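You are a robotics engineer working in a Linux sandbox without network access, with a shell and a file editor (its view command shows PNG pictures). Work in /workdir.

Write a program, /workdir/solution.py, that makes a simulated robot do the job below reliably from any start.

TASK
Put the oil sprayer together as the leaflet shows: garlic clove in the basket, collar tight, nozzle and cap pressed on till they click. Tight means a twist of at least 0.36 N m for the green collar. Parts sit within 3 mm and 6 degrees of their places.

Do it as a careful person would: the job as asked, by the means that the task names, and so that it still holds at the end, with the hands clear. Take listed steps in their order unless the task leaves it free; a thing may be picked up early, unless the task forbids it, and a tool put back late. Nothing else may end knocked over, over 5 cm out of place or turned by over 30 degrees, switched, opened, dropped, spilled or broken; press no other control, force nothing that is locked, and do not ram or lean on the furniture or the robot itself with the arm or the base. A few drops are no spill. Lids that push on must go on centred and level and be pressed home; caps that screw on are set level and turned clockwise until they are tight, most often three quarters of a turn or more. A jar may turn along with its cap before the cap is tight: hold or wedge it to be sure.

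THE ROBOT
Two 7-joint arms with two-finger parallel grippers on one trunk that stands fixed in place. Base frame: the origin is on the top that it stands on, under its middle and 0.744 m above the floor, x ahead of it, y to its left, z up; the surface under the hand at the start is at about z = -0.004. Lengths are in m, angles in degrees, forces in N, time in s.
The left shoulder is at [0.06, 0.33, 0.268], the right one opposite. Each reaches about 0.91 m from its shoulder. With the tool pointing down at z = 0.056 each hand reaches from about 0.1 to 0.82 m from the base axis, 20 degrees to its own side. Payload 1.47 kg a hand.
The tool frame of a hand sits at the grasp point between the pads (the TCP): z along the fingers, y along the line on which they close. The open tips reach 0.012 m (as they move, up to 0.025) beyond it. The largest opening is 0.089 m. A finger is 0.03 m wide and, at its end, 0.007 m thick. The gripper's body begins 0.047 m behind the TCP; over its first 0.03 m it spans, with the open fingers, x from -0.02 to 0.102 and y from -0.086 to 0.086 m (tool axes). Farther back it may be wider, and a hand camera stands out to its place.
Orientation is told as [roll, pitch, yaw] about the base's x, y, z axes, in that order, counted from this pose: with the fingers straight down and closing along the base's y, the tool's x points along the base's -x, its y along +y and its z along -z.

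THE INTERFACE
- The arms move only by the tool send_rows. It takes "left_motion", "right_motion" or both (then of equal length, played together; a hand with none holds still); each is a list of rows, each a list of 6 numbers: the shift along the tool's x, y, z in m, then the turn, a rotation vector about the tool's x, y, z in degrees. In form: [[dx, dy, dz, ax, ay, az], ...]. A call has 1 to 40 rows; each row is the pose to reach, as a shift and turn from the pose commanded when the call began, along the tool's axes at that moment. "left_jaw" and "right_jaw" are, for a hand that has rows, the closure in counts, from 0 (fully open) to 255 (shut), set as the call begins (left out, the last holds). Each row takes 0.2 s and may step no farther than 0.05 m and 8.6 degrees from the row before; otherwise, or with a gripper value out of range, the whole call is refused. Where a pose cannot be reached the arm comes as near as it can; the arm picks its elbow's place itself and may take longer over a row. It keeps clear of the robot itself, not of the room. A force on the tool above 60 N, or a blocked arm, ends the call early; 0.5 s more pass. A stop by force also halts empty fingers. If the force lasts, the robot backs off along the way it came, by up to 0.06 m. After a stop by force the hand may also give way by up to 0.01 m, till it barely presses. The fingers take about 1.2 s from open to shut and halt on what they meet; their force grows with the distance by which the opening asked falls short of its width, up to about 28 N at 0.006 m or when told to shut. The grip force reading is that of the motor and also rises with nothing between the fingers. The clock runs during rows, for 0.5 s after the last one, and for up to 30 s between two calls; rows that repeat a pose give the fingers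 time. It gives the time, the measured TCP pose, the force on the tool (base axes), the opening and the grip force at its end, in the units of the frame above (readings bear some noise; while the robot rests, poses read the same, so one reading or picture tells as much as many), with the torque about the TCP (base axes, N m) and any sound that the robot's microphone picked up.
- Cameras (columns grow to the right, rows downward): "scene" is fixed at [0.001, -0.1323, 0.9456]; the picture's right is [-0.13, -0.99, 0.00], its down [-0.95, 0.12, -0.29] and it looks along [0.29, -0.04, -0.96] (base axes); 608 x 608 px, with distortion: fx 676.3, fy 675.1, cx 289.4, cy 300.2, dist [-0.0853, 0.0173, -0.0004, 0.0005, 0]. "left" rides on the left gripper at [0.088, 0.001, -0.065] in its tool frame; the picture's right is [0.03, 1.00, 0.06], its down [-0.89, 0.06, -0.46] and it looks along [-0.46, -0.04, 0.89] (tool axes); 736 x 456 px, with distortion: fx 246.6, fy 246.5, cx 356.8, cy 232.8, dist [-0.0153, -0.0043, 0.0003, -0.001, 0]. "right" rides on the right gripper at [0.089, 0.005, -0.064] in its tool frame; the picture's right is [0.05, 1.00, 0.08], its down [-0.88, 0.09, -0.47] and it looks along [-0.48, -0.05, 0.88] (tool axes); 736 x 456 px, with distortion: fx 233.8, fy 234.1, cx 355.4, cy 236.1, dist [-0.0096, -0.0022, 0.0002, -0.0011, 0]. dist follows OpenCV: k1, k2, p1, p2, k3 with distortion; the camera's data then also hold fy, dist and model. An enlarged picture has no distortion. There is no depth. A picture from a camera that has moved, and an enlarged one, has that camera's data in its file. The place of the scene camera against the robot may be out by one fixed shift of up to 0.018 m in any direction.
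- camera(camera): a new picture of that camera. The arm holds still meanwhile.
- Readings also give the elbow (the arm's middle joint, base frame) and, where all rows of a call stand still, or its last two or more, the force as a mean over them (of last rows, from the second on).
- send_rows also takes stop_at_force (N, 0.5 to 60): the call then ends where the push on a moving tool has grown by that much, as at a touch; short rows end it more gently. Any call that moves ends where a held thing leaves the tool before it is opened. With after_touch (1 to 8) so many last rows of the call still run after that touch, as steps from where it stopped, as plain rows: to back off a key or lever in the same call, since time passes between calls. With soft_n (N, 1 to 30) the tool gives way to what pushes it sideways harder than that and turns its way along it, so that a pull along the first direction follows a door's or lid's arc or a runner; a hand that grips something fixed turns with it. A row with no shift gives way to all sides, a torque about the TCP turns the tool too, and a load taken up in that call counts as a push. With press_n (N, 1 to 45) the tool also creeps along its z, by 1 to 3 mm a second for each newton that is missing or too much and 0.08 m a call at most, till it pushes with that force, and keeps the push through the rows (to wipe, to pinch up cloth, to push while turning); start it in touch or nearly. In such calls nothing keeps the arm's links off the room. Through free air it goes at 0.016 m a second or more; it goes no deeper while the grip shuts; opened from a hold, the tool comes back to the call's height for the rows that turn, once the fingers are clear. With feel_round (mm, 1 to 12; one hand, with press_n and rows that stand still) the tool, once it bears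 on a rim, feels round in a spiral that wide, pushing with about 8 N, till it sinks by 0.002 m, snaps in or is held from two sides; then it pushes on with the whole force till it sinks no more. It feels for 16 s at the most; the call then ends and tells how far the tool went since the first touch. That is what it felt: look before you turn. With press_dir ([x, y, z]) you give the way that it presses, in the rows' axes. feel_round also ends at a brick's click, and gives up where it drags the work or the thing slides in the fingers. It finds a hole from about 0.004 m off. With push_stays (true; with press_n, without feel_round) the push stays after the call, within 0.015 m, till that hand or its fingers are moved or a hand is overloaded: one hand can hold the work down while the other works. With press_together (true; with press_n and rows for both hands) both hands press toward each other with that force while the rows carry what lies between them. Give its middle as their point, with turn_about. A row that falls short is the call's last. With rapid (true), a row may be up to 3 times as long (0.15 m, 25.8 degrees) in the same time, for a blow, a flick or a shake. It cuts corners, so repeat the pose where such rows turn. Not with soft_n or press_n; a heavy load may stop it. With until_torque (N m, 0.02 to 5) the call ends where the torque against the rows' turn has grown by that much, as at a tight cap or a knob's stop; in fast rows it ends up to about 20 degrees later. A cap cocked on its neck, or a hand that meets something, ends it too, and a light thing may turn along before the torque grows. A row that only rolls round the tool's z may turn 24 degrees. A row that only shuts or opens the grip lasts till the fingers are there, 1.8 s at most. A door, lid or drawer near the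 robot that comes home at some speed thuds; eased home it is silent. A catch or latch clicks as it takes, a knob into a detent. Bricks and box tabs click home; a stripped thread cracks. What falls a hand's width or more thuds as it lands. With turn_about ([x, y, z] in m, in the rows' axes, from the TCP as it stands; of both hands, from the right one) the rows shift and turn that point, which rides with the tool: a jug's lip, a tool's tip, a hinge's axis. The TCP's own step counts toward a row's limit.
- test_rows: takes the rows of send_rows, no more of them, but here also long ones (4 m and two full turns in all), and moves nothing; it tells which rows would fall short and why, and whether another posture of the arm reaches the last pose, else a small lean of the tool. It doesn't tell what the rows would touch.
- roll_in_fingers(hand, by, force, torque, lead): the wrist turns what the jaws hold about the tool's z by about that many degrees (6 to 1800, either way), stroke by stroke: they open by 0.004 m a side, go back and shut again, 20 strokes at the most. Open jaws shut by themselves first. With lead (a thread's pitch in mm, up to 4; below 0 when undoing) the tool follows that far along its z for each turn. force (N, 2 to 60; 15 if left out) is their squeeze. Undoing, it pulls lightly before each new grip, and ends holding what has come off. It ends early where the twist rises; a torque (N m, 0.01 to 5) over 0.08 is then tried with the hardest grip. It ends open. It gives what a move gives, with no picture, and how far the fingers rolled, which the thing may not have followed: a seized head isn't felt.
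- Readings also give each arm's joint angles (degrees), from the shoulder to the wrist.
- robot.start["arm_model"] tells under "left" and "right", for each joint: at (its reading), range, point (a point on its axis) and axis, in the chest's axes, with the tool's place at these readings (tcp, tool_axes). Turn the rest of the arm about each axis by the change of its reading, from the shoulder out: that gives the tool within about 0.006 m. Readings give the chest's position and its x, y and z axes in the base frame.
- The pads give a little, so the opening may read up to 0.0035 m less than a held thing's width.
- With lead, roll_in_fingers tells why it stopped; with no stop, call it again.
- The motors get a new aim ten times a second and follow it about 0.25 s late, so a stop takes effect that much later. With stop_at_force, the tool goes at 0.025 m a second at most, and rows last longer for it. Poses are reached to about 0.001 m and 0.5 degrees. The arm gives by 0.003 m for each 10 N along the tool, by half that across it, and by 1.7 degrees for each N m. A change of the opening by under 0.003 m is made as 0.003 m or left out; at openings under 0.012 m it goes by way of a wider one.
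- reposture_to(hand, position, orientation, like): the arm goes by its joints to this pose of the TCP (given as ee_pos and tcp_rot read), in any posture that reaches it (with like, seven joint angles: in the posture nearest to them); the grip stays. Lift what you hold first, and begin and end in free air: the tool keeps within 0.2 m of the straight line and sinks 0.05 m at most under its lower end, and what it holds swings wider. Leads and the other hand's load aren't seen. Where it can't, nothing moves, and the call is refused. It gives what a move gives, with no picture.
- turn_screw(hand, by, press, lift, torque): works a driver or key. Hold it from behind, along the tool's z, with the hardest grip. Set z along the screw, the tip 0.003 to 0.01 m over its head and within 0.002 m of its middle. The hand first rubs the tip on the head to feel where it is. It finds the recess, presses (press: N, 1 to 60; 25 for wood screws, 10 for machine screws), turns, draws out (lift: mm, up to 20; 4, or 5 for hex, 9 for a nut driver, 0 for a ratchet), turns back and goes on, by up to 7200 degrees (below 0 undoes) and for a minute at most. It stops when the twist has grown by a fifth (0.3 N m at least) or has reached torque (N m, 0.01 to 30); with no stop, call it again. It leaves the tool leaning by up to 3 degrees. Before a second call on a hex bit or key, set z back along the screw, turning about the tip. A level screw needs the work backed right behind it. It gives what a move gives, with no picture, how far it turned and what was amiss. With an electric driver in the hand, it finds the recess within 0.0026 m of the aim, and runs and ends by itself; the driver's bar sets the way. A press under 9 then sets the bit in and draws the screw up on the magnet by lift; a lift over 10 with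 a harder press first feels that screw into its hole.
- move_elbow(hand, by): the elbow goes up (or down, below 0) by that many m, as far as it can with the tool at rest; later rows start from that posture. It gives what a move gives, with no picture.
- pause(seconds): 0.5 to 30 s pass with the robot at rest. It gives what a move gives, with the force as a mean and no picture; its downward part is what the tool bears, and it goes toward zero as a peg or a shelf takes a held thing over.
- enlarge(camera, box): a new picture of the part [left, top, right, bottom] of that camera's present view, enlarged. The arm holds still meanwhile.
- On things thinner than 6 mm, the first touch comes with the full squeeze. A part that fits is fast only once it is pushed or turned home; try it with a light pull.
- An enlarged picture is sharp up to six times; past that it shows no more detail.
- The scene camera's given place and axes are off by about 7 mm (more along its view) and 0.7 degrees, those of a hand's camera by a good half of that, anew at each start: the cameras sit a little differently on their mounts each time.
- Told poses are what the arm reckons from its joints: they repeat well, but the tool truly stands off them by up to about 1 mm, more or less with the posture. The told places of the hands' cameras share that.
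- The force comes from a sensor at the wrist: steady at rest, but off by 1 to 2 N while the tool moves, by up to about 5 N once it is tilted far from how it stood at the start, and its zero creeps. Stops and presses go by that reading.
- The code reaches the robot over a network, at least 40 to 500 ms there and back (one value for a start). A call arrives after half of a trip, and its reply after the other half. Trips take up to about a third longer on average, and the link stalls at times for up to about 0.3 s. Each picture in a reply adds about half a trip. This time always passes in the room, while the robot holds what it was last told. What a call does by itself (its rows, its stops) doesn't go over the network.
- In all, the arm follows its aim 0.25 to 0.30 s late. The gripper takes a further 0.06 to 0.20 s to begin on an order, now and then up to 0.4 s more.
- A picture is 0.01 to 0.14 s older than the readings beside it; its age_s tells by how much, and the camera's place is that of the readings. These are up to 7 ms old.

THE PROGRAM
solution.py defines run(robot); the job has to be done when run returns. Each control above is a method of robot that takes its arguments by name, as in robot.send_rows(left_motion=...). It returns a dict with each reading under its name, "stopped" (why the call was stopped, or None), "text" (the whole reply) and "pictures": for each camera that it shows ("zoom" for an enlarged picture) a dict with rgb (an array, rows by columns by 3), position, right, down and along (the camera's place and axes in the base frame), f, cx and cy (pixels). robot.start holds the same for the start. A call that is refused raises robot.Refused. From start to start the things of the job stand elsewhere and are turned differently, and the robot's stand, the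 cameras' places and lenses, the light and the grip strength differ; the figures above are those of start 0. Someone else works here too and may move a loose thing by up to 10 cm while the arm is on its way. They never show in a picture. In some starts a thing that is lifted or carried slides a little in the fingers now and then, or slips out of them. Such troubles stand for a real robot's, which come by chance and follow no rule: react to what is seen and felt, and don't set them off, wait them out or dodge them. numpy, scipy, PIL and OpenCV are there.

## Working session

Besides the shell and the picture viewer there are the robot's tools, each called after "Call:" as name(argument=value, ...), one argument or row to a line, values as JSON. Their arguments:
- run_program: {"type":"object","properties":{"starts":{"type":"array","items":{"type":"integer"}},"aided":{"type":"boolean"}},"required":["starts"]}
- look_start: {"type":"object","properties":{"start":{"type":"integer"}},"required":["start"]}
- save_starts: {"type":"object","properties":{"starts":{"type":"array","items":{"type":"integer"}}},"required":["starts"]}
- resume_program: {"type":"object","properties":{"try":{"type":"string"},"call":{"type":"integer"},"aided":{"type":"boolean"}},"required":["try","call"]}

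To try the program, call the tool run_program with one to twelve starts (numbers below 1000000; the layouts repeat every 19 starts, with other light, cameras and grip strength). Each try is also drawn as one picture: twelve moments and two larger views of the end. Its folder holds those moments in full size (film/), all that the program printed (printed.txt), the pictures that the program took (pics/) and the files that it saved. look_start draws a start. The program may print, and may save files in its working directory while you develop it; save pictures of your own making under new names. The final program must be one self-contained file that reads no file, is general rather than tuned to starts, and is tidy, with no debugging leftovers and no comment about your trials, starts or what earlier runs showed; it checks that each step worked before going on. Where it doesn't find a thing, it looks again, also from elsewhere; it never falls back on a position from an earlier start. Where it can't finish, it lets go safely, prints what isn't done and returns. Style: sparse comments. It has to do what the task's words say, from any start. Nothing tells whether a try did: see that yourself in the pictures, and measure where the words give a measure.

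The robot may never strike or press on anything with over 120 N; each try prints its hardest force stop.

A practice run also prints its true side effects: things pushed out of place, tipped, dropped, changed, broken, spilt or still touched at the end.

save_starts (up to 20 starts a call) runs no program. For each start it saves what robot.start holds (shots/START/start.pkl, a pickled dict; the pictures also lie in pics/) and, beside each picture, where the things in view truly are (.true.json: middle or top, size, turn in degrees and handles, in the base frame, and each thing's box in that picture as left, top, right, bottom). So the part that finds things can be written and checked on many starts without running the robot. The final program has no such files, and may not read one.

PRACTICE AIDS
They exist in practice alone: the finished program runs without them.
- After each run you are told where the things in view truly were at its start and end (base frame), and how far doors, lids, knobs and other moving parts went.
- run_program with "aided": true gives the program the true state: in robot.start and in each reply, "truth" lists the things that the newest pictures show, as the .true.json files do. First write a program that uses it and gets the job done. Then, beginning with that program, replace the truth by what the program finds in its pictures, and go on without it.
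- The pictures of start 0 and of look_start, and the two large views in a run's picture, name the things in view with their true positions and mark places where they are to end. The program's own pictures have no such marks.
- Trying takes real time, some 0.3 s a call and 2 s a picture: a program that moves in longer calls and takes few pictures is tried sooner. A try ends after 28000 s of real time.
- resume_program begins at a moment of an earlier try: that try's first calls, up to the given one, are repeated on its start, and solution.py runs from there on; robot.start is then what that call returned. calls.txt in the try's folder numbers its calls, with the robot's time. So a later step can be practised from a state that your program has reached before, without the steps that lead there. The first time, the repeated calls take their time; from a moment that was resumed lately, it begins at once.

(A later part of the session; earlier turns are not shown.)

```bash
cd /workdir && cat src/a_motion.py src/e_plan.py
```

```text
"""Assembles the oil sprayer: basket, clove, seal, pump, collar, nozzle and cap go onto the bottle.

The right hand finds the parts with its camera and fits them; the left hand holds the bottle
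while the collar is screwed tight. Lengths are in m and angles in degrees unless noted.
"""
from collections import namedtuple
from contextlib import suppress
from itertools import cycle, islice, product

import cv2
import numpy as np
from scipy import ndimage
from scipy.spatial import cKDTree
from scipy.spatial.transform import Rotation

UP = np.array([0.0, 0.0, 1.0])
DOWN = np.diag([-1.0, 1.0, -1.0])
FULL_GAP = 0.0889
TRAVEL_Z = 0.23


class Failed(Exception):
    """A step did not work."""


class Lost(Failed):
    """The held part has left the fingers."""


def first(items):
    return items[0]


def wrap(angle):
    return (angle + 180) % 360 - 180


def unit(v):
    return v / np.maximum(np.linalg.norm(v, axis=-1, keepdims=True), 1e-12)


def bearing(v):
    return np.degrees(np.arctan2(v[1], v[0]))


def turn(axis, angle):
    return Rotation.from_euler(axis, angle, degrees=True).as_matrix()


def toward(heading):
    return turn("z", heading)[:, 0]


def attitude(heading, pitch=0):
    """Tool axes with the camera's side toward heading; pitch swings the fingers to that side."""
    return turn("z", heading + 180) @ DOWN @ turn("y", pitch)


def angles_of(axes):
    return wrap(bearing(axes[:, 1]) + 90), np.degrees(np.arctan2(axes[2, 0], -axes[2, 2]))


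def tip_reach(gap):
    """How far the fingertips stand beyond the TCP; they swing on a parallelogram."""
    return np.sqrt(0.055 ** 2 - (0.035465 - (FULL_GAP - gap) / 2) ** 2) - 0.030039


def hand_boxes(gap):
    """The hand as boxes in tool axes: x from, x to, |y| from, |y| to, and z at their front."""
    half, tip = gap / 2, tip_reach(gap)
    return np.array([[-0.015, 0.015, half, half + 0.007, tip],
                     [-0.015, 0.015, half, half + 0.014, tip - 0.008],
                     [-0.012, 0.012, 0, half + 0.030, tip - 0.038],
                     [-0.012, 0.012, 0, max(0.058, half + 0.042), -0.032],
                     [-0.021, 0.021, 0, 0.052, -0.045],
                     [-0.055, 0.000, 0, 0.025, -0.077],
                     [-0.032, 0.032, 0, 0.048, -0.077],
                     [0.000, 0.113, 0, 0.020, -0.058]])


def hand_depth(axes, gap):
    """How far the hand reaches below its TCP."""
    boxes = hand_boxes(gap)
    return -np.min(boxes[:, :2] * axes[2, 0] + boxes[:, 4:] * axes[2, 2])


def hand_clearance(cloud, position, axes, gap):
    """Least distance from the points to the hand and wrist; below zero if some lie inside."""
    x, y, z = ((cloud - position) @ axes).T
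    near = (np.abs(x - 0.03) < 0.11) & (np.abs(y) < 0.11) & (z < 0.05) & (z > -0.28)
    x, y, z, boxes = x[near, None], np.abs(y[near, None]), z[near, None], hand_boxes(gap)
    dx = np.maximum(np.maximum(boxes[:, 0] - x, x - boxes[:, 1]), 0)
    dy = np.maximum(np.maximum(boxes[:, 2] - y, y - boxes[:, 3]), 0)
    distance = np.sqrt((dx ** 2 + dy ** 2 + np.maximum(z - boxes[:, 4], 0) ** 2).min(1))
    return distance.min(initial=0.025) - 1e-4 * np.sum(distance == 0)


def fill_in(rows):
    """The rows, with more between those that lie too far apart."""
    filled = [np.zeros(6)]
    for row in rows:
        shift, twist = np.linalg.norm((row - filled[-1]).reshape(2, 3), axis=1)
        filled.extend(np.linspace(filled[-1], row, int(max(shift / 0.048, twist / 8.5)) + 2)[1:])
    return filled[1:]


class Chain:
    """Kinematics of one arm, used to choose among its postures."""

    def __init__(self, model, chest):
        self.axis = unit(np.array(model["axis"], float))
        self.point = np.array(model["point"]) + chest
        self.tcp = np.array(model["tcp"]) + chest
        self.tool = np.array(model["tool_axes"]).T
        self.at = np.array(model["at"])
        self.low, self.high = np.array(model["range"], float).T

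    def forward(self, q):
        turns = Rotation.from_rotvec(self.axis * np.radians(q - self.at)[:, None]).as_matrix()
        rot, shift, points, axes = np.eye(3), np.zeros(3), [], []
        for joint, point, axis in zip(turns, self.point, self.axis):
            points.append(rot @ point + shift)
            axes.append(rot @ axis)
            shift = shift + rot @ (point - joint @ point)
            rot = rot @ joint
        return rot @ self.tcp + shift, rot @ self.tool, np.array(points), np.array(axes)

    def solve(self, position, axes, seed, fixed):
        """Joint angles with one joint kept as seeded, and their least margin to the limits."""
        q = np.array(seed, float)
        for _ in range(80):
            at, tool, points, joint_axes = self.forward(q)
            error = np.r_[position - at, 0.2 * Rotation.from_matrix(axes @ tool.T).as_rotvec()]
            if np.linalg.norm(error) < 3e-4:
                q[::2] = wrap(q[::2])
                return q, np.minimum(q - self.low, self.high - q).min()
            jac = np.vstack([np.cross(joint_axes, at - points).T, 0.2 * joint_axes.T])
            jac[:, fixed] = 0
            step = jac.T @ np.linalg.solve(jac @ jac.T + 1e-5 * np.eye(6), error)
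            q += np.degrees(step * min(1, 0.2 / np.abs(step).max()))
        return q, -99.0


class Link:
    """Calls the robot and keeps its latest readings and the sounds heard."""

    def __init__(self, robot):
        self.robot = robot
        self.now = robot.start
        self.heard = []

    def call(self, name, **args):
        try:
            reply = getattr(self.robot, name)(**args)
        except self.robot.Refused as refusal:
            raise Failed(f"{name} was refused: {refusal}") from None
        if "right_ee_pos" in reply:
            self.now = reply
        if reply.get("heard"):
            self.heard.append(str(reply["heard"]))
        return reply


class Arm:
    """One arm, moved by poses in the base frame."""

    def __init__(self, link, side):
        start = link.robot.start
        self.link, self.side = link, side
        self.chain = Chain(start["arm_model"][side], np.array(start["chest position"]))
        self.base = self.chain.point[0] * [1, 1, 0]
        self.held_gap = None
        self.shut = False
        self.zero = np.zeros(3)

    def read(self, name):
        return np.array(self.link.now[f"{self.side}_{name}"], float)

    @property
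    def position(self):
        return self.read("ee_pos")

    @property
    def axes(self):
        return turn("xyz", self.read("tcp_rot")) @ DOWN

    @property
    def gap(self):
        return float(self.read("finger_gap"))

    @property
    def force(self):
        return self.read("contact_force") - self.zero

    def tare(self):
        self.zero = self.read("contact_force")

    def row(self, position, axes):
        now = self.axes
        twist = Rotation.from_matrix(now.T @ axes).as_rotvec(degrees=True)
        return np.r_[now.T @ (position - self.position), twist]

    def send(self, rows, gap=None, **options):
        """Plays the rows and tells why they were stopped, if they were."""
        options[f"{self.side}_motion"] = np.asarray(rows, float).tolist()
        if gap is not None:
            self.shut = gap == 0
            options[f"{self.side}_jaw"] = int(np.clip(255 * (1 - gap / FULL_GAP), 0, 255))
        stopped = self.link.call("send_rows", **options)["stopped"] or ""
        if self.held_gap and ("left the tool" in stopped or self.gap < 0.3 * self.held_gap):
            self.held_gap = None
            raise Lost("the part slipped out of the fingers")
        return "" if "left the tool" in stopped else stopped

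    def jaws(self, gap):
        self.held_gap = None
        self.send([np.zeros(6)], gap=gap)

    def move(self, position, axes=None, step=0.035, hold=0, **options):
        axes = self.axes if axes is None else axes
        for _ in range(3):
            row = self.row(position, axes)
            count = int(np.ceil(max(1, np.linalg.norm(row[:3]) / step, np.linalg.norm(row[3:]) / 8)))
            rows = [row * min(1, (i + 1) / count) for i in range(count + hold)]
            stopped = self.send(rows[:40], **options)
            if stopped or len(rows) <= 40:
                break
        return stopped

    def go(self, position, axes=None, **options):
        """A move through free air that has to arrive."""
        axes = self.axes if axes is None else axes
        for _ in range(3):
            if self.move(position, axes, hold=1, **options):
                raise Failed(f"the {self.side} hand met something on its way")
            miss = self.row(position, axes)
            if np.linalg.norm(miss[:3]) < 0.004 and np.linalg.norm(miss[3:]) < 2:
                return
        raise Failed(f"the {self.side} hand fell short of its goal")

    def shift(self, by, **options):
        return self.move(self.position + by, **options)

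    def reaches(self, *poses):
        rows = [self.row(*pose).tolist() for pose in poses]
        return "fall short" not in self.link.call("test_rows", **{f"{self.side}_motion": rows})["text"]

    def reposture(self, position, axes, like):
        roll_pitch_yaw = Rotation.from_matrix(axes @ DOWN).as_euler("xyz", degrees=True)
        self.link.call("reposture_to", hand=self.side, position=[float(v) for v in position],
                       orientation=roll_pitch_yaw.tolist(), like=[float(v) for v in like])

    def posture(self, position, heading, pitch=0):
        """Joint angles with the elbow up, and their least margin to the limits."""
        az = bearing(position - self.base)
        return self.chain.solve(position, attitude(heading, pitch), [az, -30, 0, 150, 0, 60, wrap(az - heading)], 2)

    def wrist_angle(self, position, heading):
        """Roughly the last joint's angle from the middle of its range."""
        return wrap(heading - bearing(position - self.base))

    def radius(self, position):
        return np.linalg.norm((position - self.base)[..., :2], axis=-1)

    def suits(self, position, heading, pitch):
        """Whether the pose keeps the hand off the arm's own base, the joints in range and the wrist bent."""
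        axes = attitude(heading, pitch)
        if (abs(self.wrist_angle(position, heading)) > 145 or self.radius(position + axes @ [0.112, 0, -0.08]) < 0.105
                or self.radius(position + axes @ [0, 0, -0.1]) < 0.13):
            return False
        q, margin = self.posture(position, heading, pitch)
        wrist = self.chain.forward(q)[2][4]
        return margin > 4 and q[5] > 15 and abs(q[4]) < 100 and self.radius(wrist) > min(0.0055 * pitch, 0.23)

    def route(self, start, goal, step=0.035, least=1):
        """Points on a way that bends round the arm's own base, each with the share of its main leg done."""
        def outside(point):
            return point + (point - self.base) * [1, 1, 0] * max(0, 0.22 / self.radius(point) - 1)

        def leg(a, b, count=0):
            count = int(np.ceil(max(count, np.linalg.norm(b - a) / step)))
            return [(a + (b - a) * (i + 1) / count, (i + 1) / count) for i in range(count)]

        return ([(at, 0) for at, _ in leg(start, outside(start))]
                + [(outside(at), share) for at, share in leg(outside(start), outside(goal), least)]
                + [(at, 1) for at, _ in leg(outside(goal), goal)])

    def way(self, start, goal, heading, pitch):
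        """Poses from the start to the goal that turn the way that the wrist allows."""
        heading0, pitch0 = angles_of(self.axes)
        sweep = (bearing(goal - self.base) + self.wrist_angle(goal, heading)
                 - bearing(start - self.base) - self.wrist_angle(start, heading0))
        route = self.route(start, goal, 0.02 if self.held_gap else 0.035, 1 + np.hypot(sweep, pitch - pitch0) // 7.8)
        return [(at, attitude(heading0 + sweep * t, pitch0 + (pitch - pitch0) * t)) for at, t in route + route[-1:]]

    def glide(self, position, heading, pitch=0, gap=None):
        poses = self.way(self.position, position, heading, pitch)
        for start in range(0, len(poses), 18):
            chunk = poses[start:start + 18]
            if self.send(fill_in(self.row(*pose) for pose in chunk), gap=gap):
                raise Failed(f"the {self.side} hand met something on its way")
            miss = self.row(*chunk[-1])
            if np.linalg.norm(miss[:3]) > 0.004 or np.linalg.norm(miss[3:]) > 0.75:
                self.go(*chunk[-1])

    def rise(self, height):
        if self.position[2] < height - 0.002:
            self.move(np.r_[self.position[:2], height], step=0.02 if self.held_gap else 0.03, hold=1)

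    def straighten(self):
        """Takes up the plain posture in the open air in front of the arm."""
        spot = self.base + [0.25, -0.22, 0.36]
        self.rise(0.38)
        self.reposture(spot, attitude(-90), self.posture(spot, -90)[0])

    def travel(self, position, heading, pitch=0, gap=None):
        self.rise(min(0.3, position[2]))
        q = self.read("joint angles")
        if not self.held_gap and (abs(q[2]) > 60 or abs(q[4]) > 100 or q[5] < 10):
            self.straighten()
        self.glide(position, heading, pitch, gap)
from d_scene import *

# In mm: width and fingertip height of the grip on the standing part, width and height of the grip on the fallen
# part, the part that it goes onto, the height of its foot when it sits there, and how far short it may be let go.
Step = namedtuple("Step", "width tips side_width side_height onto seat slack")
STEPS = {
    "bottle": Step(42, 104, 58, 62, None, 0, 0),
    "basket": Step(40.2, 99, 33, 62, "bottle", 14, 9),
    "clove": Step(16.3, 2, 16.3, 12, "basket", 119, 2),
    "seal": Step(41, 5, 41, 7.3, "basket", 115, 3.5),
    "pump": Step(15, 44.5, 39, 41, "seal", 86, 4),
    "collar": Step(52, 8, 52, 14, "pump", 115.5, 4),
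    "nozzle": Step(16, 4, 16, 10, "pump", 147.4, 12),
    "cap": Step(42, 14, 42, 22, "collar", 133, 4.5),
}
CLICKING = ("nozzle", "cap")
TIGHT_SEAT = 108
LEAD = 0.0025
STROKE = 110
# A pose of the hand. Pitching it by swing raises a fallen part; a direct grip serves to fit the part at once.
Option = namedtuple("Option", "merit position heading pitch gap swing direct", defaults=[0, False])
Hold = namedtuple("Hold", "merit clearance position heading")
OPENING = 0.012
LEVEL = 89.5
LEVEL_POSTURE = [4, 53, 47, 134, 131, 59, 150]


def seat(scene, name):
    """Where the part's foot belongs, reckoned from the part that it goes onto."""
    def height(which):
        return 0.001 * scene.scale * (TIGHT_SEAT if which == "collar" and scene.tight else STEPS[which].seat)

    below = scene.parts[STEPS[name].onto]
    reckoned = below.top[2] - Part(below.name, scene.scale).height - height(below.name)
    return np.r_[below.top[:2], (scene.table + reckoned) / 2 + height(name)]


def seated(scene, name):
    part = scene.parts[name]
    return part.foot[2] < seat(scene, name)[2] + 0.003 and part.tilt < 4.5


def entry(scene):
    return max(scene.parts[name].highest for name in scene.stack)


def standing(part):
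    return part.name == "clove" or part.tilt < 12


def grip_width(part):
    step = STEPS[part.name]
    return (step.width if standing(part) else step.side_width) * 0.001 * part.scale


def top_grips(part):
    """Ways to take a standing part, or the clove, from above."""
    tips, width = STEPS[part.name].tips * 0.001 * part.scale, grip_width(part)
    floor = tips - 0.001 if part.name == "pump" else 0.0015
    middle, headings = part.foot + tips * part.axis, range(-180, 180, 10)
    if part.name == "clove":
        middle, headings = part.middle, wrap(bearing(part.axis) + np.array([0, 180]))
    for pitch in (0, -10, 10, -17, 17, -24, 24, -31, 31):
        height = part.lowest + max(tips, floor + 0.015 * np.sin(np.radians(abs(pitch))))
        for heading in headings:
            position = np.r_[middle[:2], height] - tip_reach(width) * attitude(heading, pitch)[:, 2]
            yield Option(-0.0004 * abs(pitch), position, heading, pitch, width + OPENING, direct=True)


def raising_grips(part, table):
    """Ways to take a fallen part so that pitching the hand brings it upright, or from its head onto its side."""
    width, height = grip_width(part), STEPS[part.name].side_height * 0.001 * part.scale
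    contact = part.foot + height * part.axis
    swing = part.tilt if part.tilt < 105 else 96 if part.name == "seal" else part.tilt - 90
    after = Part(part.name, part.scale, axis=leaning(part.tilt - swing, 0))
    for pitch in (pitch for pitch in range(-35, 1, 5) if pitch + swing < 76):
        now, later, ways = attitude(0, pitch), attitude(0, pitch + swing), []
        for across, depth in product((-0.011, -0.006, 0, 0.006, 0.011), (0.001, 0.0025, 0.004, 0.007, 0.01)):
            offset = np.array([across, 0, tip_reach(width) - depth])
            drop = hand_depth(later, width) + later[2] @ offset - height * after.axis[2] + after.lowest
            if contact[2] - now[2] @ offset - hand_depth(now, width) > table + 0.0005 and drop < 0.012:
                ways.append((0.6 * depth - 0.2 * abs(across) - max(drop, 0) - 0.0001 * (pitch + swing), offset))
        for merit, offset in sorted(ways, key=first)[-1:]:
            for heading in range(0, 360, 20) if part.tilt > 168 else [bearing(part.axis)]:
                yield Option(merit, contact - attitude(heading, pitch) @ offset, heading, pitch, width + OPENING, swing)


def loose_grips(part, table):
    """Ways to take a lying part just well enough to lay it elsewhere."""
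    skin, height = part.skin(0.002), STEPS[part.name].side_height * 0.001 * part.scale
    for along in (0, -0.024, 0.024) if part.height > 0.05 else (0,):
        contact = part.foot + (height + along) * part.axis
        for skew, pitch in product((0, 20, -20, 45, -45, 90), (0, -17, 17, -31, 31)):
            for heading in bearing(part.axis) + skew + np.array([0, 180]):
                axes = attitude(heading, pitch)
                x, y, _ = ((skin - contact) @ axes).T
                low, high = np.percentile(y[np.abs(x) < 0.016], [0, 100])
                position = contact + axes @ [0, (low + high) / 2, 0.006 - tip_reach(high - low)]
                position[2] = max(position[2], table + 0.001 + hand_depth(axes, high - low))
                if high - low + OPENING < FULL_GAP:
                    merit = -0.018 - 0.006 * bool(skew) - 0.1 * abs(along) - 0.0001 * (abs(skew) % 90 + 2 * abs(pitch))
                    yield Option(merit, position, heading, pitch, high - low + OPENING)


def grips(part, table):
    yield from top_grips(part) if standing(part) else raising_grips(part, table)
    if part.tilt > 12:
        yield from loose_grips(part, table)


def alike(a, b):
    return np.linalg.norm(a.position - b.position) < 0.015 and abs(wrap(a.heading - b.heading)) < 25


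def ranked(arm, options, cloud):
    """The options that suit the arm, each with the hand's clearance, best first."""
    tree, scored = cKDTree(cloud[:, :2]), []
    for option in options:
        near = cloud[tree.query_ball_point(option.position[:2], 0.14 + 0.002 * abs(option.pitch))]
        clearance = hand_clearance(near, option.position, attitude(option.heading, option.pitch), option.gap)
        twist = abs(arm.wrist_angle(option.position, option.heading))
        score = min(clearance, 0.014) - 0.03 * (clearance <= 0) + option.merit - 0.00002 * twist
        scored.append((score, clearance, option))
    for _, clearance, option in sorted(scored, key=first, reverse=True):
        if arm.suits(option.position, option.heading, option.pitch):
            yield clearance, option


def grip_clearance(arm, part, cloud):
    return next(ranked(arm, top_grips(part), cloud), [-1])[0]


def handiness(arm, part, cloud):
    """How well a part that is laid down so can be taken again."""
    if not 25 < part.tilt < 155:
        return 0
    lean = bearing(part.axis)
    clearance = hand_clearance(cloud, part.middle + 0.02 * UP, attitude(lean, -25), 2 * part.radius + OPENING)
    return min(clearance, 0.012) - 0.02 * (abs(arm.wrist_angle(part.middle, lean)) > 100)


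def best_hold(arm, bottle, cloud):
    """The best way for the left hand to reach in level and hold the bottle's body."""
    holds = [Hold(-1, -1, None, None)]
    for heading in range(-115, -60, 5):
        axes = attitude(heading, LEVEL)
        position = bottle.foot + 0.085 * bottle.scale * UP - 0.01 * axes[:, 2]
        q, margin = arm.chain.solve(position, axes, LEVEL_POSTURE[:6] + [143], 6)
        elbow, wrist = arm.chain.forward(q)[2][3:5]
        if margin > 5 and q[4] > 0 and elbow[2] > 0.27 and arm.radius(wrist) > 0.25:
            clearance = min(hand_clearance(cloud, position, axes, FULL_GAP),
                            hand_clearance(cloud, bottle.top + 0.015 * UP, attitude(heading + STROKE / 2), 0.066))
            merit = min(clearance, 0.015) + 0.0003 * min(margin, 20) + 0.03 * min(elbow[2], 0.35)
            holds.append(Hold(merit - 0.02 * (clearance <= 0), clearance, position, heading))
    return max(holds, key=first)


def crossing_height(arm, part, spot, cloud, table):
    """How high the part's underside must be on its way to the spot."""
    way = np.array([part.middle] + [at for at, _ in arm.route(part.middle, np.r_[spot, part.middle[2]], 0.01)])
    under = cKDTree(way[:, :2]).query(cloud[:, :2])[0] < part.radius + 0.008
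    return cloud[under, 2].max(initial=table) + 0.02


def free_spots(arm, cloud, near):
    """Spots in easy reach with the room round each, the roomiest and nearest first."""
    spots = np.mgrid[0.18:0.43:0.02, -0.66:-0.03:0.02].reshape(2, -1).T
    spots = spots[np.abs(np.linalg.norm(spots - arm.base[:2], axis=1) - 0.315) < 0.085]
    room = cKDTree(cloud[:, :2]).query(spots)[0]
    order = np.argsort(0.05 * np.linalg.norm(spots - near[:2], axis=1) - np.minimum(room, 0.09))
    return spots[order], room[order]


def side_spots(scene, arm, part):
    """Free spots for the part, away from the bottle's site and from where the left hand reaches in."""
    cloud = scene.cloud(scene.group(part.name))
    if scene.site is not None:
        cloud = np.vstack([cloud, np.r_[scene.site, 0] + np.linspace([0, -0.03, 0], [0, 0.16, 0], 20)])
    return free_spots(arm, cloud, part.middle)[0][:12]


def work_site(scene, right, left):
    """Where the bottle can be held and filled, and the parts that have to make way for it."""
    names, bottle = list(STEPS), scene.parts["bottle"]
    loose = [scene.parts[name] for name in names if name not in scene.stack]

    def within(spot, gap):
        return [part.name for part in loose
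                if np.linalg.norm(part.middle[:2] - spot) < bottle.radius + part.radius + gap]

    def rate(spot, movers):
        there = scene.resting("bottle", spot, UP)
        hold = best_hold(left, there, scene.cloud(names[:6] + movers))
        if hold.position is not None and hold.clearance < 0.005:
            hold = best_hold(left, there, scene.cloud(names))
            movers = movers + [name for name in CLICKING if name not in movers and hand_clearance(
                scene.parts[name].skin(0.005), hold.position, attitude(hold.heading, LEVEL), FULL_GAP) < 0.005]
        for name in within(spot, 0.13) if hold.clearance > 0 else ():
            part, cloud = scene.parts[name], scene.cloud(names[:names.index(name) + 1] + movers)
            beside = grip_clearance(right, part, np.vstack([cloud, there.skin(0.005)]))
            if name not in movers and beside < 0.003 and beside < grip_clearance(right, part, cloud):
                movers = movers + [name]
        return len(movers) + (max(0.012 - hold.clearance, 0) / 0.005) ** 2 + 9 * (hold.clearance <= 0), movers

    cloud, choices = scene.cloud(scene.stack), []
    tree = cKDTree(cloud[:, :2])
    if bottle.tilt < 2.5 and right.radius(bottle.foot) > 0.195:
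        choices.append((-1, bottle.foot[:2], []))
    for spot, room in zip(*free_spots(right, scene.cloud(names), bottle.foot)):
        if room > bottle.radius + 0.008 and -0.42 < spot[1] < -0.11:
            movers, lift = within(spot, 0.008), crossing_height(right, bottle, spot, cloud, scene.table)
            effort = 0.2 * lift + 0.05 * np.linalg.norm(spot - bottle.foot[:2]) - min(tree.query(spot)[0], 0.07)
            choices.append((len(movers) + effort - bool(movers) * room, spot, movers))
    best = (np.inf, [], bottle.foot[:2])
    for _, spot, movers in sorted(choices, key=first):
        if len(movers) + 0.5 < best[0]:
            best = min(best, (*rate(spot, movers), spot), key=first)
    return best[2], best[1]
```

```bash
cd /workdir && cat src/b_view.py src/c_part.py
```

```text
from a_motion import *

FAINT_EDGE = 0.1


def tone(rgb):
    return np.log(rgb.astype(np.float32) + 25)


class View:
    """An enlarged picture of a hand camera, with the hand's pose when it was taken."""

    def __init__(self, picture, position, axes, gap, mount):
        self.rgb = np.ascontiguousarray(picture["rgb"], np.uint8)
        self.f = float(picture["f"])
        self.middle = np.array([picture["cx"], picture["cy"]]) - 0.5
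        self.size = np.array(self.rgb.shape[1::-1])
        self.told = np.array(picture["position"]), np.column_stack([picture[k] for k in ("right", "down", "along")])
        self.hand = position, axes, gap
        self.fields = {}
        self.correct(mount)

    def correct(self, offset):
        """Sets the camera's place: the told one, shifted and turned (rad) in its own axes."""
        origin, axes = self.told
        self.offset = np.array(offset, float)
        self.origin = origin + axes @ offset[:3]
        self.axes = axes @ Rotation.from_rotvec(offset[3:]).as_matrix()

    def project(self, points):
        local = (points - self.origin) @ self.axes
        return self.middle + self.f * local[..., :2] / np.maximum(local[..., 2:], 1e-3)

    def rays(self, pixels):
        return unit(np.insert((pixels - self.middle) / self.f, 2, 1.0, axis=-1)) @ self.axes.T

    def past_fingers(self, points, margin=0.0006):
        """Whether the line of sight to each point is clear of the hand's own fingers."""
        position, axes, gap = self.hand
        eye, sight = (self.origin - position) @ axes, (points - self.origin) @ axes + 1e-9
        half, tip = gap / 2, tip_reach(gap)
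        clear = np.ones(points.shape[:-1], bool)
        for low, high in (([-0.015, half, tip - 0.05], [0.015, half + 0.007, tip]),
                          ([-0.015, half, tip - 0.05], [0.015, half + 0.014, tip - 0.008]),
                          ([-0.017, half, -0.06], [0.017, half + 0.034, tip - 0.036])):
            for mirror in (1, -1):
                a = ((np.array(low) - margin) * [1, mirror, 1] - eye) / sight
                b = ((np.array(high) + margin) * [1, mirror, 1] - eye) / sight
                enter, leave = np.minimum(a, b).max(-1), np.maximum(a, b).min(-1)
                clear &= (enter > leave) | (enter > 1)
        return clear

    def shows(self, points, margin=0.0006):
        pixels = self.project(points)
        return ((pixels > 2) & (pixels < self.size - 3)).all(-1) & self.past_fingers(points, margin)

    def open_mask(self):
        pixels = np.mgrid[0:self.size[0]:4, 0:self.size[1]:4].T + 1.5
        mask = self.shows(self.origin + self.rays(pixels), 0.0025).astype(np.uint8)
        return cv2.resize(mask, tuple(self.size), interpolation=cv2.INTER_NEAREST)

    def pixels_per_m(self, point):
        return self.f / max(0.03, (point - self.origin) @ self.axes[:, 2])

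    def edges(self, blur):
        """Edge directions as doubled angles (cos, sin), near unit length on edges, and where the view is open."""
        if blur not in self.fields:
            smooth = cv2.GaussianBlur(tone(self.rgb), (0, 0), blur)
            gx, gy = (cv2.Sobel(smooth, -1, *d, scale=np.hypot(blur, 1) * 0.31) for d in ((1, 0), (0, 1)))
            xx, yy, xy = (np.einsum("ijk,ijk->ij", a, b) for a, b in ((gx, gx), (gy, gy), (gx, gy)))
            strongest = cv2.dilate(xx + yy, np.ones((2 * int(blur) + 1,) * 2)) + FAINT_EDGE ** 2
            self.fields[blur] = np.dstack([xx - yy, 2 * xy, strongest]) * (self.open_mask() / strongest)[..., None]
        return self.fields[blur]

    def flatten(self, image, corner, cell, shape, flags=cv2.INTER_LINEAR):
        """The image laid on a level plane through corner; rows run along x, columns along y."""
        lens = np.array([[self.f, 0, self.middle[0]], [0, self.f, self.middle[1]], [0, 0, 1]])
        plane = np.column_stack([[0, cell, 0], [cell, 0, 0], corner - self.origin])
        return cv2.warpPerspective(image, lens @ self.axes.T @ plane, tuple(shape[::-1]),
                                   flags=flags | cv2.WARP_INVERSE_MAP)


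def sample(image, pixels):
    return cv2.remap(image, pixels.astype(np.float32), None, cv2.INTER_LINEAR, borderMode=cv2.BORDER_REPLICATE)


MOUNT_DOUBT = np.array([0.003, 0.003, 0.007, 0.007, 0.007, 0.007])
POSE_DOUBT = np.array([0.0004] * 3 + [0.001] * 3)


def calibrate(views):
    """Finds how the camera sits on its mount from features that several pictures share."""
    sift, found = cv2.SIFT_create(900, contrastThreshold=0.02), []
    for view in views:
        keys, looks = sift.detectAndCompute(cv2.cvtColor(view.rgb, cv2.COLOR_RGB2GRAY), view.open_mask())
        found.append((np.array([key.pt for key in keys]), looks))
    pairs, sights = [], []
    for i, j in zip(*np.triu_indices(len(views), 1)):
        if min(len(found[i][0]), len(found[j][0])) < 5:
            continue
        for best, second in cv2.BFMatcher().knnMatch(found[i][1], found[j][1], 2):
            if best.distance < 0.8 * second.distance:
                pairs.append((i, j))
                sights.append([views[v].rays(found[v][0][n]) @ views[v].axes
                               for v, n in ((i, best.queryIdx), (j, best.trainIdx))])
    pairs, sights = np.array(pairs), np.array(sights)
    told_origins, told_axes = (np.array([view.told[n] for view in views]) for n in (0, 1))

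    def offsets(x):
        return x[:6] * MOUNT_DOUBT + x[6:].reshape(-1, 6) * POSE_DOUBT

    def misses(x):
        offset = offsets(x)
        origins = told_origins + np.einsum("vij,vj->vi", told_axes, offset[:, :3])
        axes = told_axes @ Rotation.from_rotvec(offset[:, 3:]).as_matrix()
        a, b = np.einsum("nkij,nkj->kni", axes[pairs], sights)
        across = np.cross(a, b)
        base = origins[pairs[:, 1]] - origins[pairs[:, 0]]
        depth = np.sum(np.cross(base, b) * across, 1) / np.sum(across ** 2, 1)
        return np.sum(base * unit(across), 1), origins[pairs[:, 0]] + depth[:, None] * a

    x = np.zeros(6 + 6 * len(views))
    miss, points = misses(x)
    sane = (np.abs(miss) < 0.025) & (points[:, 2] > -0.04) & (points[:, 2] < 0.27)
    pairs, sights = pairs[sane], sights[sane]
    for spread in (0.008, 0.004, 0.002, 0.001, 0.0007, 0.0007):
        miss = misses(x)[0]
        jac = np.column_stack([misses(x + 0.01 * e)[0] - miss for e in np.eye(len(x))]) / 0.01
        weight = 0.5 / spread ** 2 / (1 + (miss / spread) ** 2) ** 2
        x -= np.linalg.solve((jac.T * weight) @ jac + np.eye(len(x)), jac.T @ (weight * miss) + x)
    for view, offset in zip(views, offsets(x)):
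        view.correct(offset)
    miss, points = misses(x)
    return x[:6] * MOUNT_DOUBT, points[np.abs(miss) < 0.001]


class Eye:
    """The camera on a hand."""

    def __init__(self, arm):
        picture = arm.link.robot.start["pictures"][arm.side]
        self.arm, self.mount = arm, np.zeros(6)
        self.first = View(picture, arm.position, arm.axes, arm.gap, self.mount)

    @property
    def place(self):
        """Where the camera sits in the tool's frame."""
        (position, axes, _), (origin, own_axes) = self.first.hand, self.first.told
        return axes.T @ (origin + own_axes @ self.mount[:3] - position)

    def picture(self, middle, zoom):
        arm, size = self.arm, self.first.size
        half = size / 2 / np.clip(zoom, 1.01, 6)
        middle = np.clip(middle, half, size - half)
        reply = arm.link.call("enlarge", camera=arm.side, box=[int(v) for v in (*middle - half, *middle + half)])
        return View(reply["pictures"]["zoom"], arm.position, arm.axes, arm.gap, self.mount)

    def overview(self):
        return self.picture(self.first.middle - [0, 0.13 * self.first.f], 400 / self.first.f)

    def look(self, point, span):
        """A picture that is span high at the point."""
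        position, axes, _ = self.first.hand
        point = position + axes @ self.arm.axes.T @ (point - self.arm.position)
        return self.picture(self.first.project(point), self.first.size[1] / span / self.first.pixels_per_m(point))
from b_view import *

# Sections of the round parts as (radius, height) in mm: out along the foot, up the outside, down the inside.
SECTIONS = {
    "bottle": [(0, 0), (29, 0), (29, 90), (21, 102), (21, 118), (17.1, 118), (17.1, 4), (0, 4)],
    "basket": [(0, 0), (15.5, 0), (16.5, 1), (16.5, 104), (20.1, 104), (20.1, 107), (15.1, 107), (14, 106),
               (14, 2), (0, 2)],
    "clove": [(0, 0), (3, 1.2), (5.5, 4), (7.3, 8), (7.8, 12), (7.3, 16), (5.5, 20), (3, 22.8), (0, 24)],
    "seal": [(8.4, 0), (13.5, 0), (13.5, 6), (20.5, 6), (20.5, 11), (9.6, 11), (8.4, 9.8)],
    "pump": [(0, 0), (7, 0), (8, 1), (8, 40), (19.5, 40), (19.5, 42), (7.5, 42), (7.5, 56.2), (6.7, 57), (3, 57),
             (3, 70), (2, 71), (0, 71)],
    "collar": [(22, 0), (26, 0), (26, 24), (25, 25), (17.5, 25), (17.5, 31), (16.5, 32), (12.8, 32), (12.8, 25),
               (8.5, 25), (8.5, 21), (22, 21)],
    "nozzle": [(3.2, 0), (8, 0), (8, 15.5), (6.5, 17), (0, 17), (0, 10), (3.2, 10)],
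    "cap": [(18.5, 0), (21, 0), (21, 37), (19, 39), (0, 39), (0, 36), (18.5, 36)],
    "washer": [(4, 0), (10.8, 0), (10.8, 4.7), (4, 4.7)],
}
# Ranges of red over green, blue over green and lightness, in log steps from white.
COLOURS = {
    "bottle": [(-0.12, 0.14), (-0.5, -0.12), (-1.2, -0.4)],
    "basket": [(0.0, 0.32), (-0.4, 0.08), (-1.3, -0.2)],
    "clove": [(0.0, 0.14), (-0.3, -0.08), (-0.65, 0.0)],
    "seal": [(-0.7, -0.15), (0.2, 0.7), (-1.2, 0.0)],
    "pump": [(-0.06, 0.1), (-0.13, 0.08), (-0.7, 0.3)],
    "collar": [(-0.4, -0.04), (-0.6, -0.15), (-1.3, -0.5)],
    "nozzle": [(-0.4, 0.05), (-0.6, -0.16), (-1.3, -0.6)],
    "cap": [(-0.05, 0.32), (-0.4, 0.1), (-1.2, 0.2)],
    "washer": [(-0.05, 0.4), (-1.2, -0.25), (-1.0, 0.3)],
}


class Part:
    """A solid of revolution, with the place of its foot and the direction of its axis."""

    def __init__(self, name, scale=1.0, foot=np.zeros(3), axis=UP):
        self.name, self.scale, self.foot, self.axis = name, scale, np.array(foot), unit(np.array(axis))
        self.section = np.array(SECTIONS[name]) * 0.001 * scale
        self.radius, self.height = self.section.max(0)
        self.sides = np.roll(self.section, -1, 0) - self.section
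        self.normals = unit(self.sides[:, ::-1] * [1, -1])
        self.middle = self.foot + self.axis * self.height / 2
        self.top = self.foot + self.axis * self.height
        self.tilt = np.degrees(np.arccos(np.clip(self.axis[2], -1, 1)))
        self.lowest = self.foot[2] + np.min(self.section @ [-np.hypot(*self.axis[:2]), self.axis[2]])
        self.highest = self.foot[2] + np.max(self.section @ [np.hypot(*self.axis[:2]), self.axis[2]])
        self.sole = self.foot if self.tilt < 25 else np.r_[self.middle[:2], self.lowest]

    def moved(self, shift, rotation=np.eye(3), pivot=None, growth=1.0):
        pivot = self.middle if pivot is None else pivot
        foot = pivot + shift + growth * rotation @ (self.foot - pivot)
        return Part(self.name, self.scale * growth, foot, rotation @ self.axis)

    def frame(self, eye):
        across = unit(np.cross(self.axis, eye - self.foot + [1e-7, 2e-7, 0]))
        return np.column_stack([np.cross(across, self.axis), across, self.axis])

    def hides(self, points, eye):
        """Whether the part lies between each point and the eye."""
        frame = self.frame(eye)
        (x, y, z), (dx, dy, dz) = ((points - self.foot) @ frame).T[..., None], ((eye - points) @ frame).T[..., None]
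        nr, nz = self.normals.T
        level = np.sum(self.normals * self.section, 1) - nz * z
        a = nr ** 2 * (dx ** 2 + dy ** 2) - (nz * dz) ** 2 + 1e-15
        b = nr ** 2 * (x * dx + y * dy) + level * nz * dz
        root = np.sqrt(np.maximum(b ** 2 - a * (nr ** 2 * (x ** 2 + y ** 2) - level ** 2), 0))
        t = np.array([-b - root, -b + root]) / a
        r, h = np.hypot(x + t * dx, y + t * dy) - self.section[:, 0], z + t * dz - self.section[:, 1]
        along = (r * self.sides[:, 0] + h * self.sides[:, 1]) / np.sum(self.sides ** 2, 1)
        return ((t > 0) & (t < 1) & (along >= 0) & (along <= 1) & (np.abs(r * nr + h * nz) < 1e-6)).any((0, 2))

    def rings(self, section, spacing):
        """Points round each (radius, height): the ring's number, the angle (rad), and the point in own axes."""
        counts = np.ceil(2 * np.pi * np.maximum(section[:, 0] - 0.0005, 0) / spacing).astype(int)
        ring = np.repeat(np.arange(len(section)), counts)
        angle = 2 * np.pi * (np.arange(len(ring)) + 0.5) / counts[ring]
        return ring, angle, revolve(section[ring], angle)

    def outline(self, eye, spacing, others=()):
        """Points on the edges seen from the eye, with their directions and weights."""
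        frame = self.frame(eye)
        ex, _, ez = (eye - self.foot) @ frame
        before, (r, z) = np.roll(self.normals, 1, 0), self.section.T
        ring, angle, points = self.rings(self.section + 5e-5 * (before + self.normals), spacing)
        faces = [n[ring, 0] * (ex * np.cos(angle) - r[ring]) + n[ring, 1] * (ez - z[ring]) > 0
                 for n in (before, self.normals)]
        sharp = np.sum(before * self.normals, 1) < 0.8
        weights = np.where(faces[0] != faces[1], 1.0, 0.4 * sharp[ring] * faces[0])
        directions = np.column_stack([-np.sin(angle), np.cos(angle), 0 * angle])
        cos = (r - self.normals[:, 1] * (ez - z) / (self.normals[:, 0] + 1e-9)) / ex
        counts = np.round(np.linalg.norm(self.sides, axis=1) / spacing).astype(int)
        counts *= 2 * ((np.abs(cos) < 1) & (self.normals[:, 0] > 0))
        side = np.repeat(np.arange(len(r)), counts)
        number = np.arange(len(side))
        angle = np.arccos(cos[side]) * (-1) ** number
        share = (number % counts[side] + 0.5) / counts[side]
        flanks = self.section[side] + self.sides[side] * share[:, None] + 5e-5 * self.normals[side]
        points = self.foot + np.vstack([points, revolve(flanks, angle)]) @ frame.T
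        directions = np.vstack([directions, revolve(unit(self.sides[side]), angle)]) @ frame.T
        sight = points - eye
        apparent = np.linalg.norm(np.cross(directions, sight), axis=1) / np.sum(sight ** 2, 1)
        weights = np.r_[weights, np.ones(len(side))] * apparent * np.linalg.norm(self.middle - eye)
        for part in (self, *others):
            weights[weights > 0] *= ~part.hides(points[weights > 0], eye)
        return points[weights > 0], directions[weights > 0], weights[weights > 0] * spacing

    def skin(self, spacing):
        """Points spread over the surface."""
        lengths = np.r_[0, np.cumsum(np.linalg.norm(self.sides, axis=1))]
        steps = np.arange(spacing / 2, lengths[-1], spacing)
        side = np.searchsorted(lengths, steps) - 1
        section = self.section[side] + unit(self.sides[side]) * (steps - lengths[side])[:, None]
        return self.foot + self.rings(section + 5e-5 * self.normals[side], spacing)[2] @ self.frame(UP).T


def revolve(section, angle):
    return np.column_stack([section[:, 0] * np.cos(angle), section[:, 0] * np.sin(angle), section[:, 1]])


def picture_normals(view, points, directions):
    return unit(view.project(points + 1e-4 * directions) - view.project(points))[:, ::-1] * [1, -1]


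def edge_pull(view, points, directions, reach):
    """For each point: how far off (px) the picture's edges within reach (m) lie, and how clear they are."""
    zoom = view.pixels_per_m(points.mean(0))
    reach, blur = max(0.7, reach * zoom), max(0.7, 0.00018 * zoom)
    normals = picture_normals(view, points, directions)
    steps = np.arange(-int(3 * reach + 3 * blur), int(3 * reach + 3 * blur) + 1)
    lines = view.project(points)[:, None] + steps[:, None] * normals[:, None]
    aside = normals[:, None, ::-1] * [1, -1] * max(0.7, 0.0003 * zoom)
    profile = np.mean([tone(sample(view.rgb, lines + n * aside)) for n in range(-2, 3)], 0)
    slope = np.linalg.norm(ndimage.gaussian_filter1d(profile, blur, 1, order=1), axis=2) * 2.5 * np.hypot(blur, 1)
    left, middle, right = slope[:, :-2], slope[:, 1:-1], slope[:, 2:]
    peak = (middle > left) & (middle >= right)
    place = steps[1:-1] + np.where(peak, 0.5 * (right - left) / np.maximum(2 * middle - left - right, 1e-9), 0)
    pull = peak * middle ** 3 / (middle ** 2.5 + FAINT_EDGE ** 2.5) * np.exp(-0.5 * (place / reach) ** 2)
    total = pull.sum(1) + 1e-9
    return np.sum(pull * place, 1) / total, total / (total + 0.15), normals


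def fit(part, views, freedoms, pivot=None, others=(), reach=0.0015):
    """Draws the part onto the pictures' edges.

    Each freedom is a likely size of change: shift, turn about the pivot (rad) and growth.
    """
    pivot = part.foot if pivot is None else pivot
    freedoms, x, now = np.array(freedoms, float), np.zeros(len(freedoms)), part
    for spread in np.r_[np.geomspace(reach, 0.0004, 8), 0.0004, 0.0004]:
        normal, rhs = np.eye(len(x)), -x
        for view in views:
            points, directions, weights = now.outline(view.origin, 0.0015, others)
            seen = view.shows(points, 0.001)
            if seen.sum() < 8:
                continue
            points, weights = points[seen], weights[seen]
            offset, clear, normals = edge_pull(view, points, directions[seen], spread)
            arms = points - pivot - x @ freedoms[:, :3]
            motion = freedoms[:, None, :3] + np.cross(freedoms[:, None, 3:6], arms) + freedoms[:, None, 6:] * arms
            jac = np.sum((view.project(points + 0.01 * motion) - view.project(points)) * normals, 2) / 0.01
            doubt = np.hypot(0.4, 0.00025 * view.pixels_per_m(now.middle))
            trust = clear * weights / 0.015 / doubt ** 2
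            normal, rhs = normal + (jac * trust) @ jac.T, rhs + jac @ (trust * offset)
        x = x + np.linalg.solve(normal, rhs)
        change = x @ freedoms
        now = part.moved(change[:3], Rotation.from_rotvec(change[3:6]).as_matrix(), pivot, 1 + change[6])
    return now


def freedoms(shift, tilt=(0, 0, 0), growth=0.003, axes=np.eye(3)):
    """Independent changes along and about the given axes; tilt is in degrees."""
    basis = np.eye(7)
    basis[:3, :3] = basis[3:6, 3:6] = axes.T
    return basis * np.r_[shift, np.radians(tilt), growth][:, None]


def match(part, views, shifts, others=(), cell=0.002, spacing=0.0015):
    """How well the part's outline follows the pictures' edges after each of the shifts."""
    agreement, length, whole = np.zeros(len(shifts)), np.zeros(len(shifts)), 1e-9
    extent = np.linalg.norm(shifts, axis=1).max() + part.radius + part.height / 2
    for view in views:
        zoom = view.pixels_per_m(part.middle)
        if (np.abs(view.project(part.middle) - view.size / 2) > view.size / 2 + zoom * extent / 2).any():
            continue
        points, directions, weights = part.outline(view.origin, spacing, others)
        if len(points) < 5:
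            continue
        nx, ny = picture_normals(view, points, directions).T
        x, y, z = (np.float32((points - view.origin) @ axis)[:, None] + np.float32(shifts @ axis)
                   for axis in view.axes.T)
        scale = view.f / np.maximum(z, 0.01)
        blur = float(2 ** np.clip(np.round(np.log2(0.4 * cell * zoom)), 0, 2) * 1.2)
        field = cv2.remap(view.edges(blur), x * scale + float(view.middle[0]), y * scale + float(view.middle[1]),
                          cv2.INTER_LINEAR)
        agreement += (weights * (nx * nx - ny * ny)) @ field[..., 0] + (weights * 2 * nx * ny) @ field[..., 1]
        length += weights @ field[..., 2]
        whole = max(whole, weights.sum())
    return agreement / (length + whole * min(1.0, 0.15 * len(views)))


def grid(reach, cell, axes=np.eye(3)[:2]):
    steps = np.arange(-round(reach / cell), round(reach / cell)) * cell
    return (steps[:, None, None] * axes[0] + steps[:, None] * axes[1]).reshape(-1, 3)


def shades(rgb):
    return tone(rgb) @ [[1, 0, 1 / 3], [-1, -1, 1 / 3], [0, 1, 1 / 3]]


def colour(part, views, others=()):
    skin, tones = part.skin(part.radius / 4), [np.zeros((1, 3))]
    for view in views:
        seen = skin[view.shows(skin)]
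        for other in (part, *others):
            seen = seen[~other.hides(seen, view.origin)]
        if len(seen):
            tones.append(sample(view.rgb, view.project(seen)[None])[0])
    return np.median(shades(np.vstack(tones)), 0)


def roughness(part, views):
    """How clearly close pictures show edges on the part's top, which is plain; its other end is not."""
    radii = part.section[part.section[:, 1] == part.height, 0]
    radii = np.arange(1.2 * radii.min() + 0.001, radii.max() - 0.0018, 0.001)
    points = part.top + part.rings(np.column_stack([radii, 0 * radii]), 0.001)[2] @ part.frame(UP).T
    facing = [view for view in views
              if len(points) and view.pixels_per_m(part.top) > 2400 and unit(view.origin - part.top) @ part.axis > 0.25]
    edges = [np.hypot(*sample(view.edges(2.4), view.project(points)[None]).T[:2]) for view in facing]
    return np.mean([np.percentile(edge, 90) for edge in edges] or [0])
```

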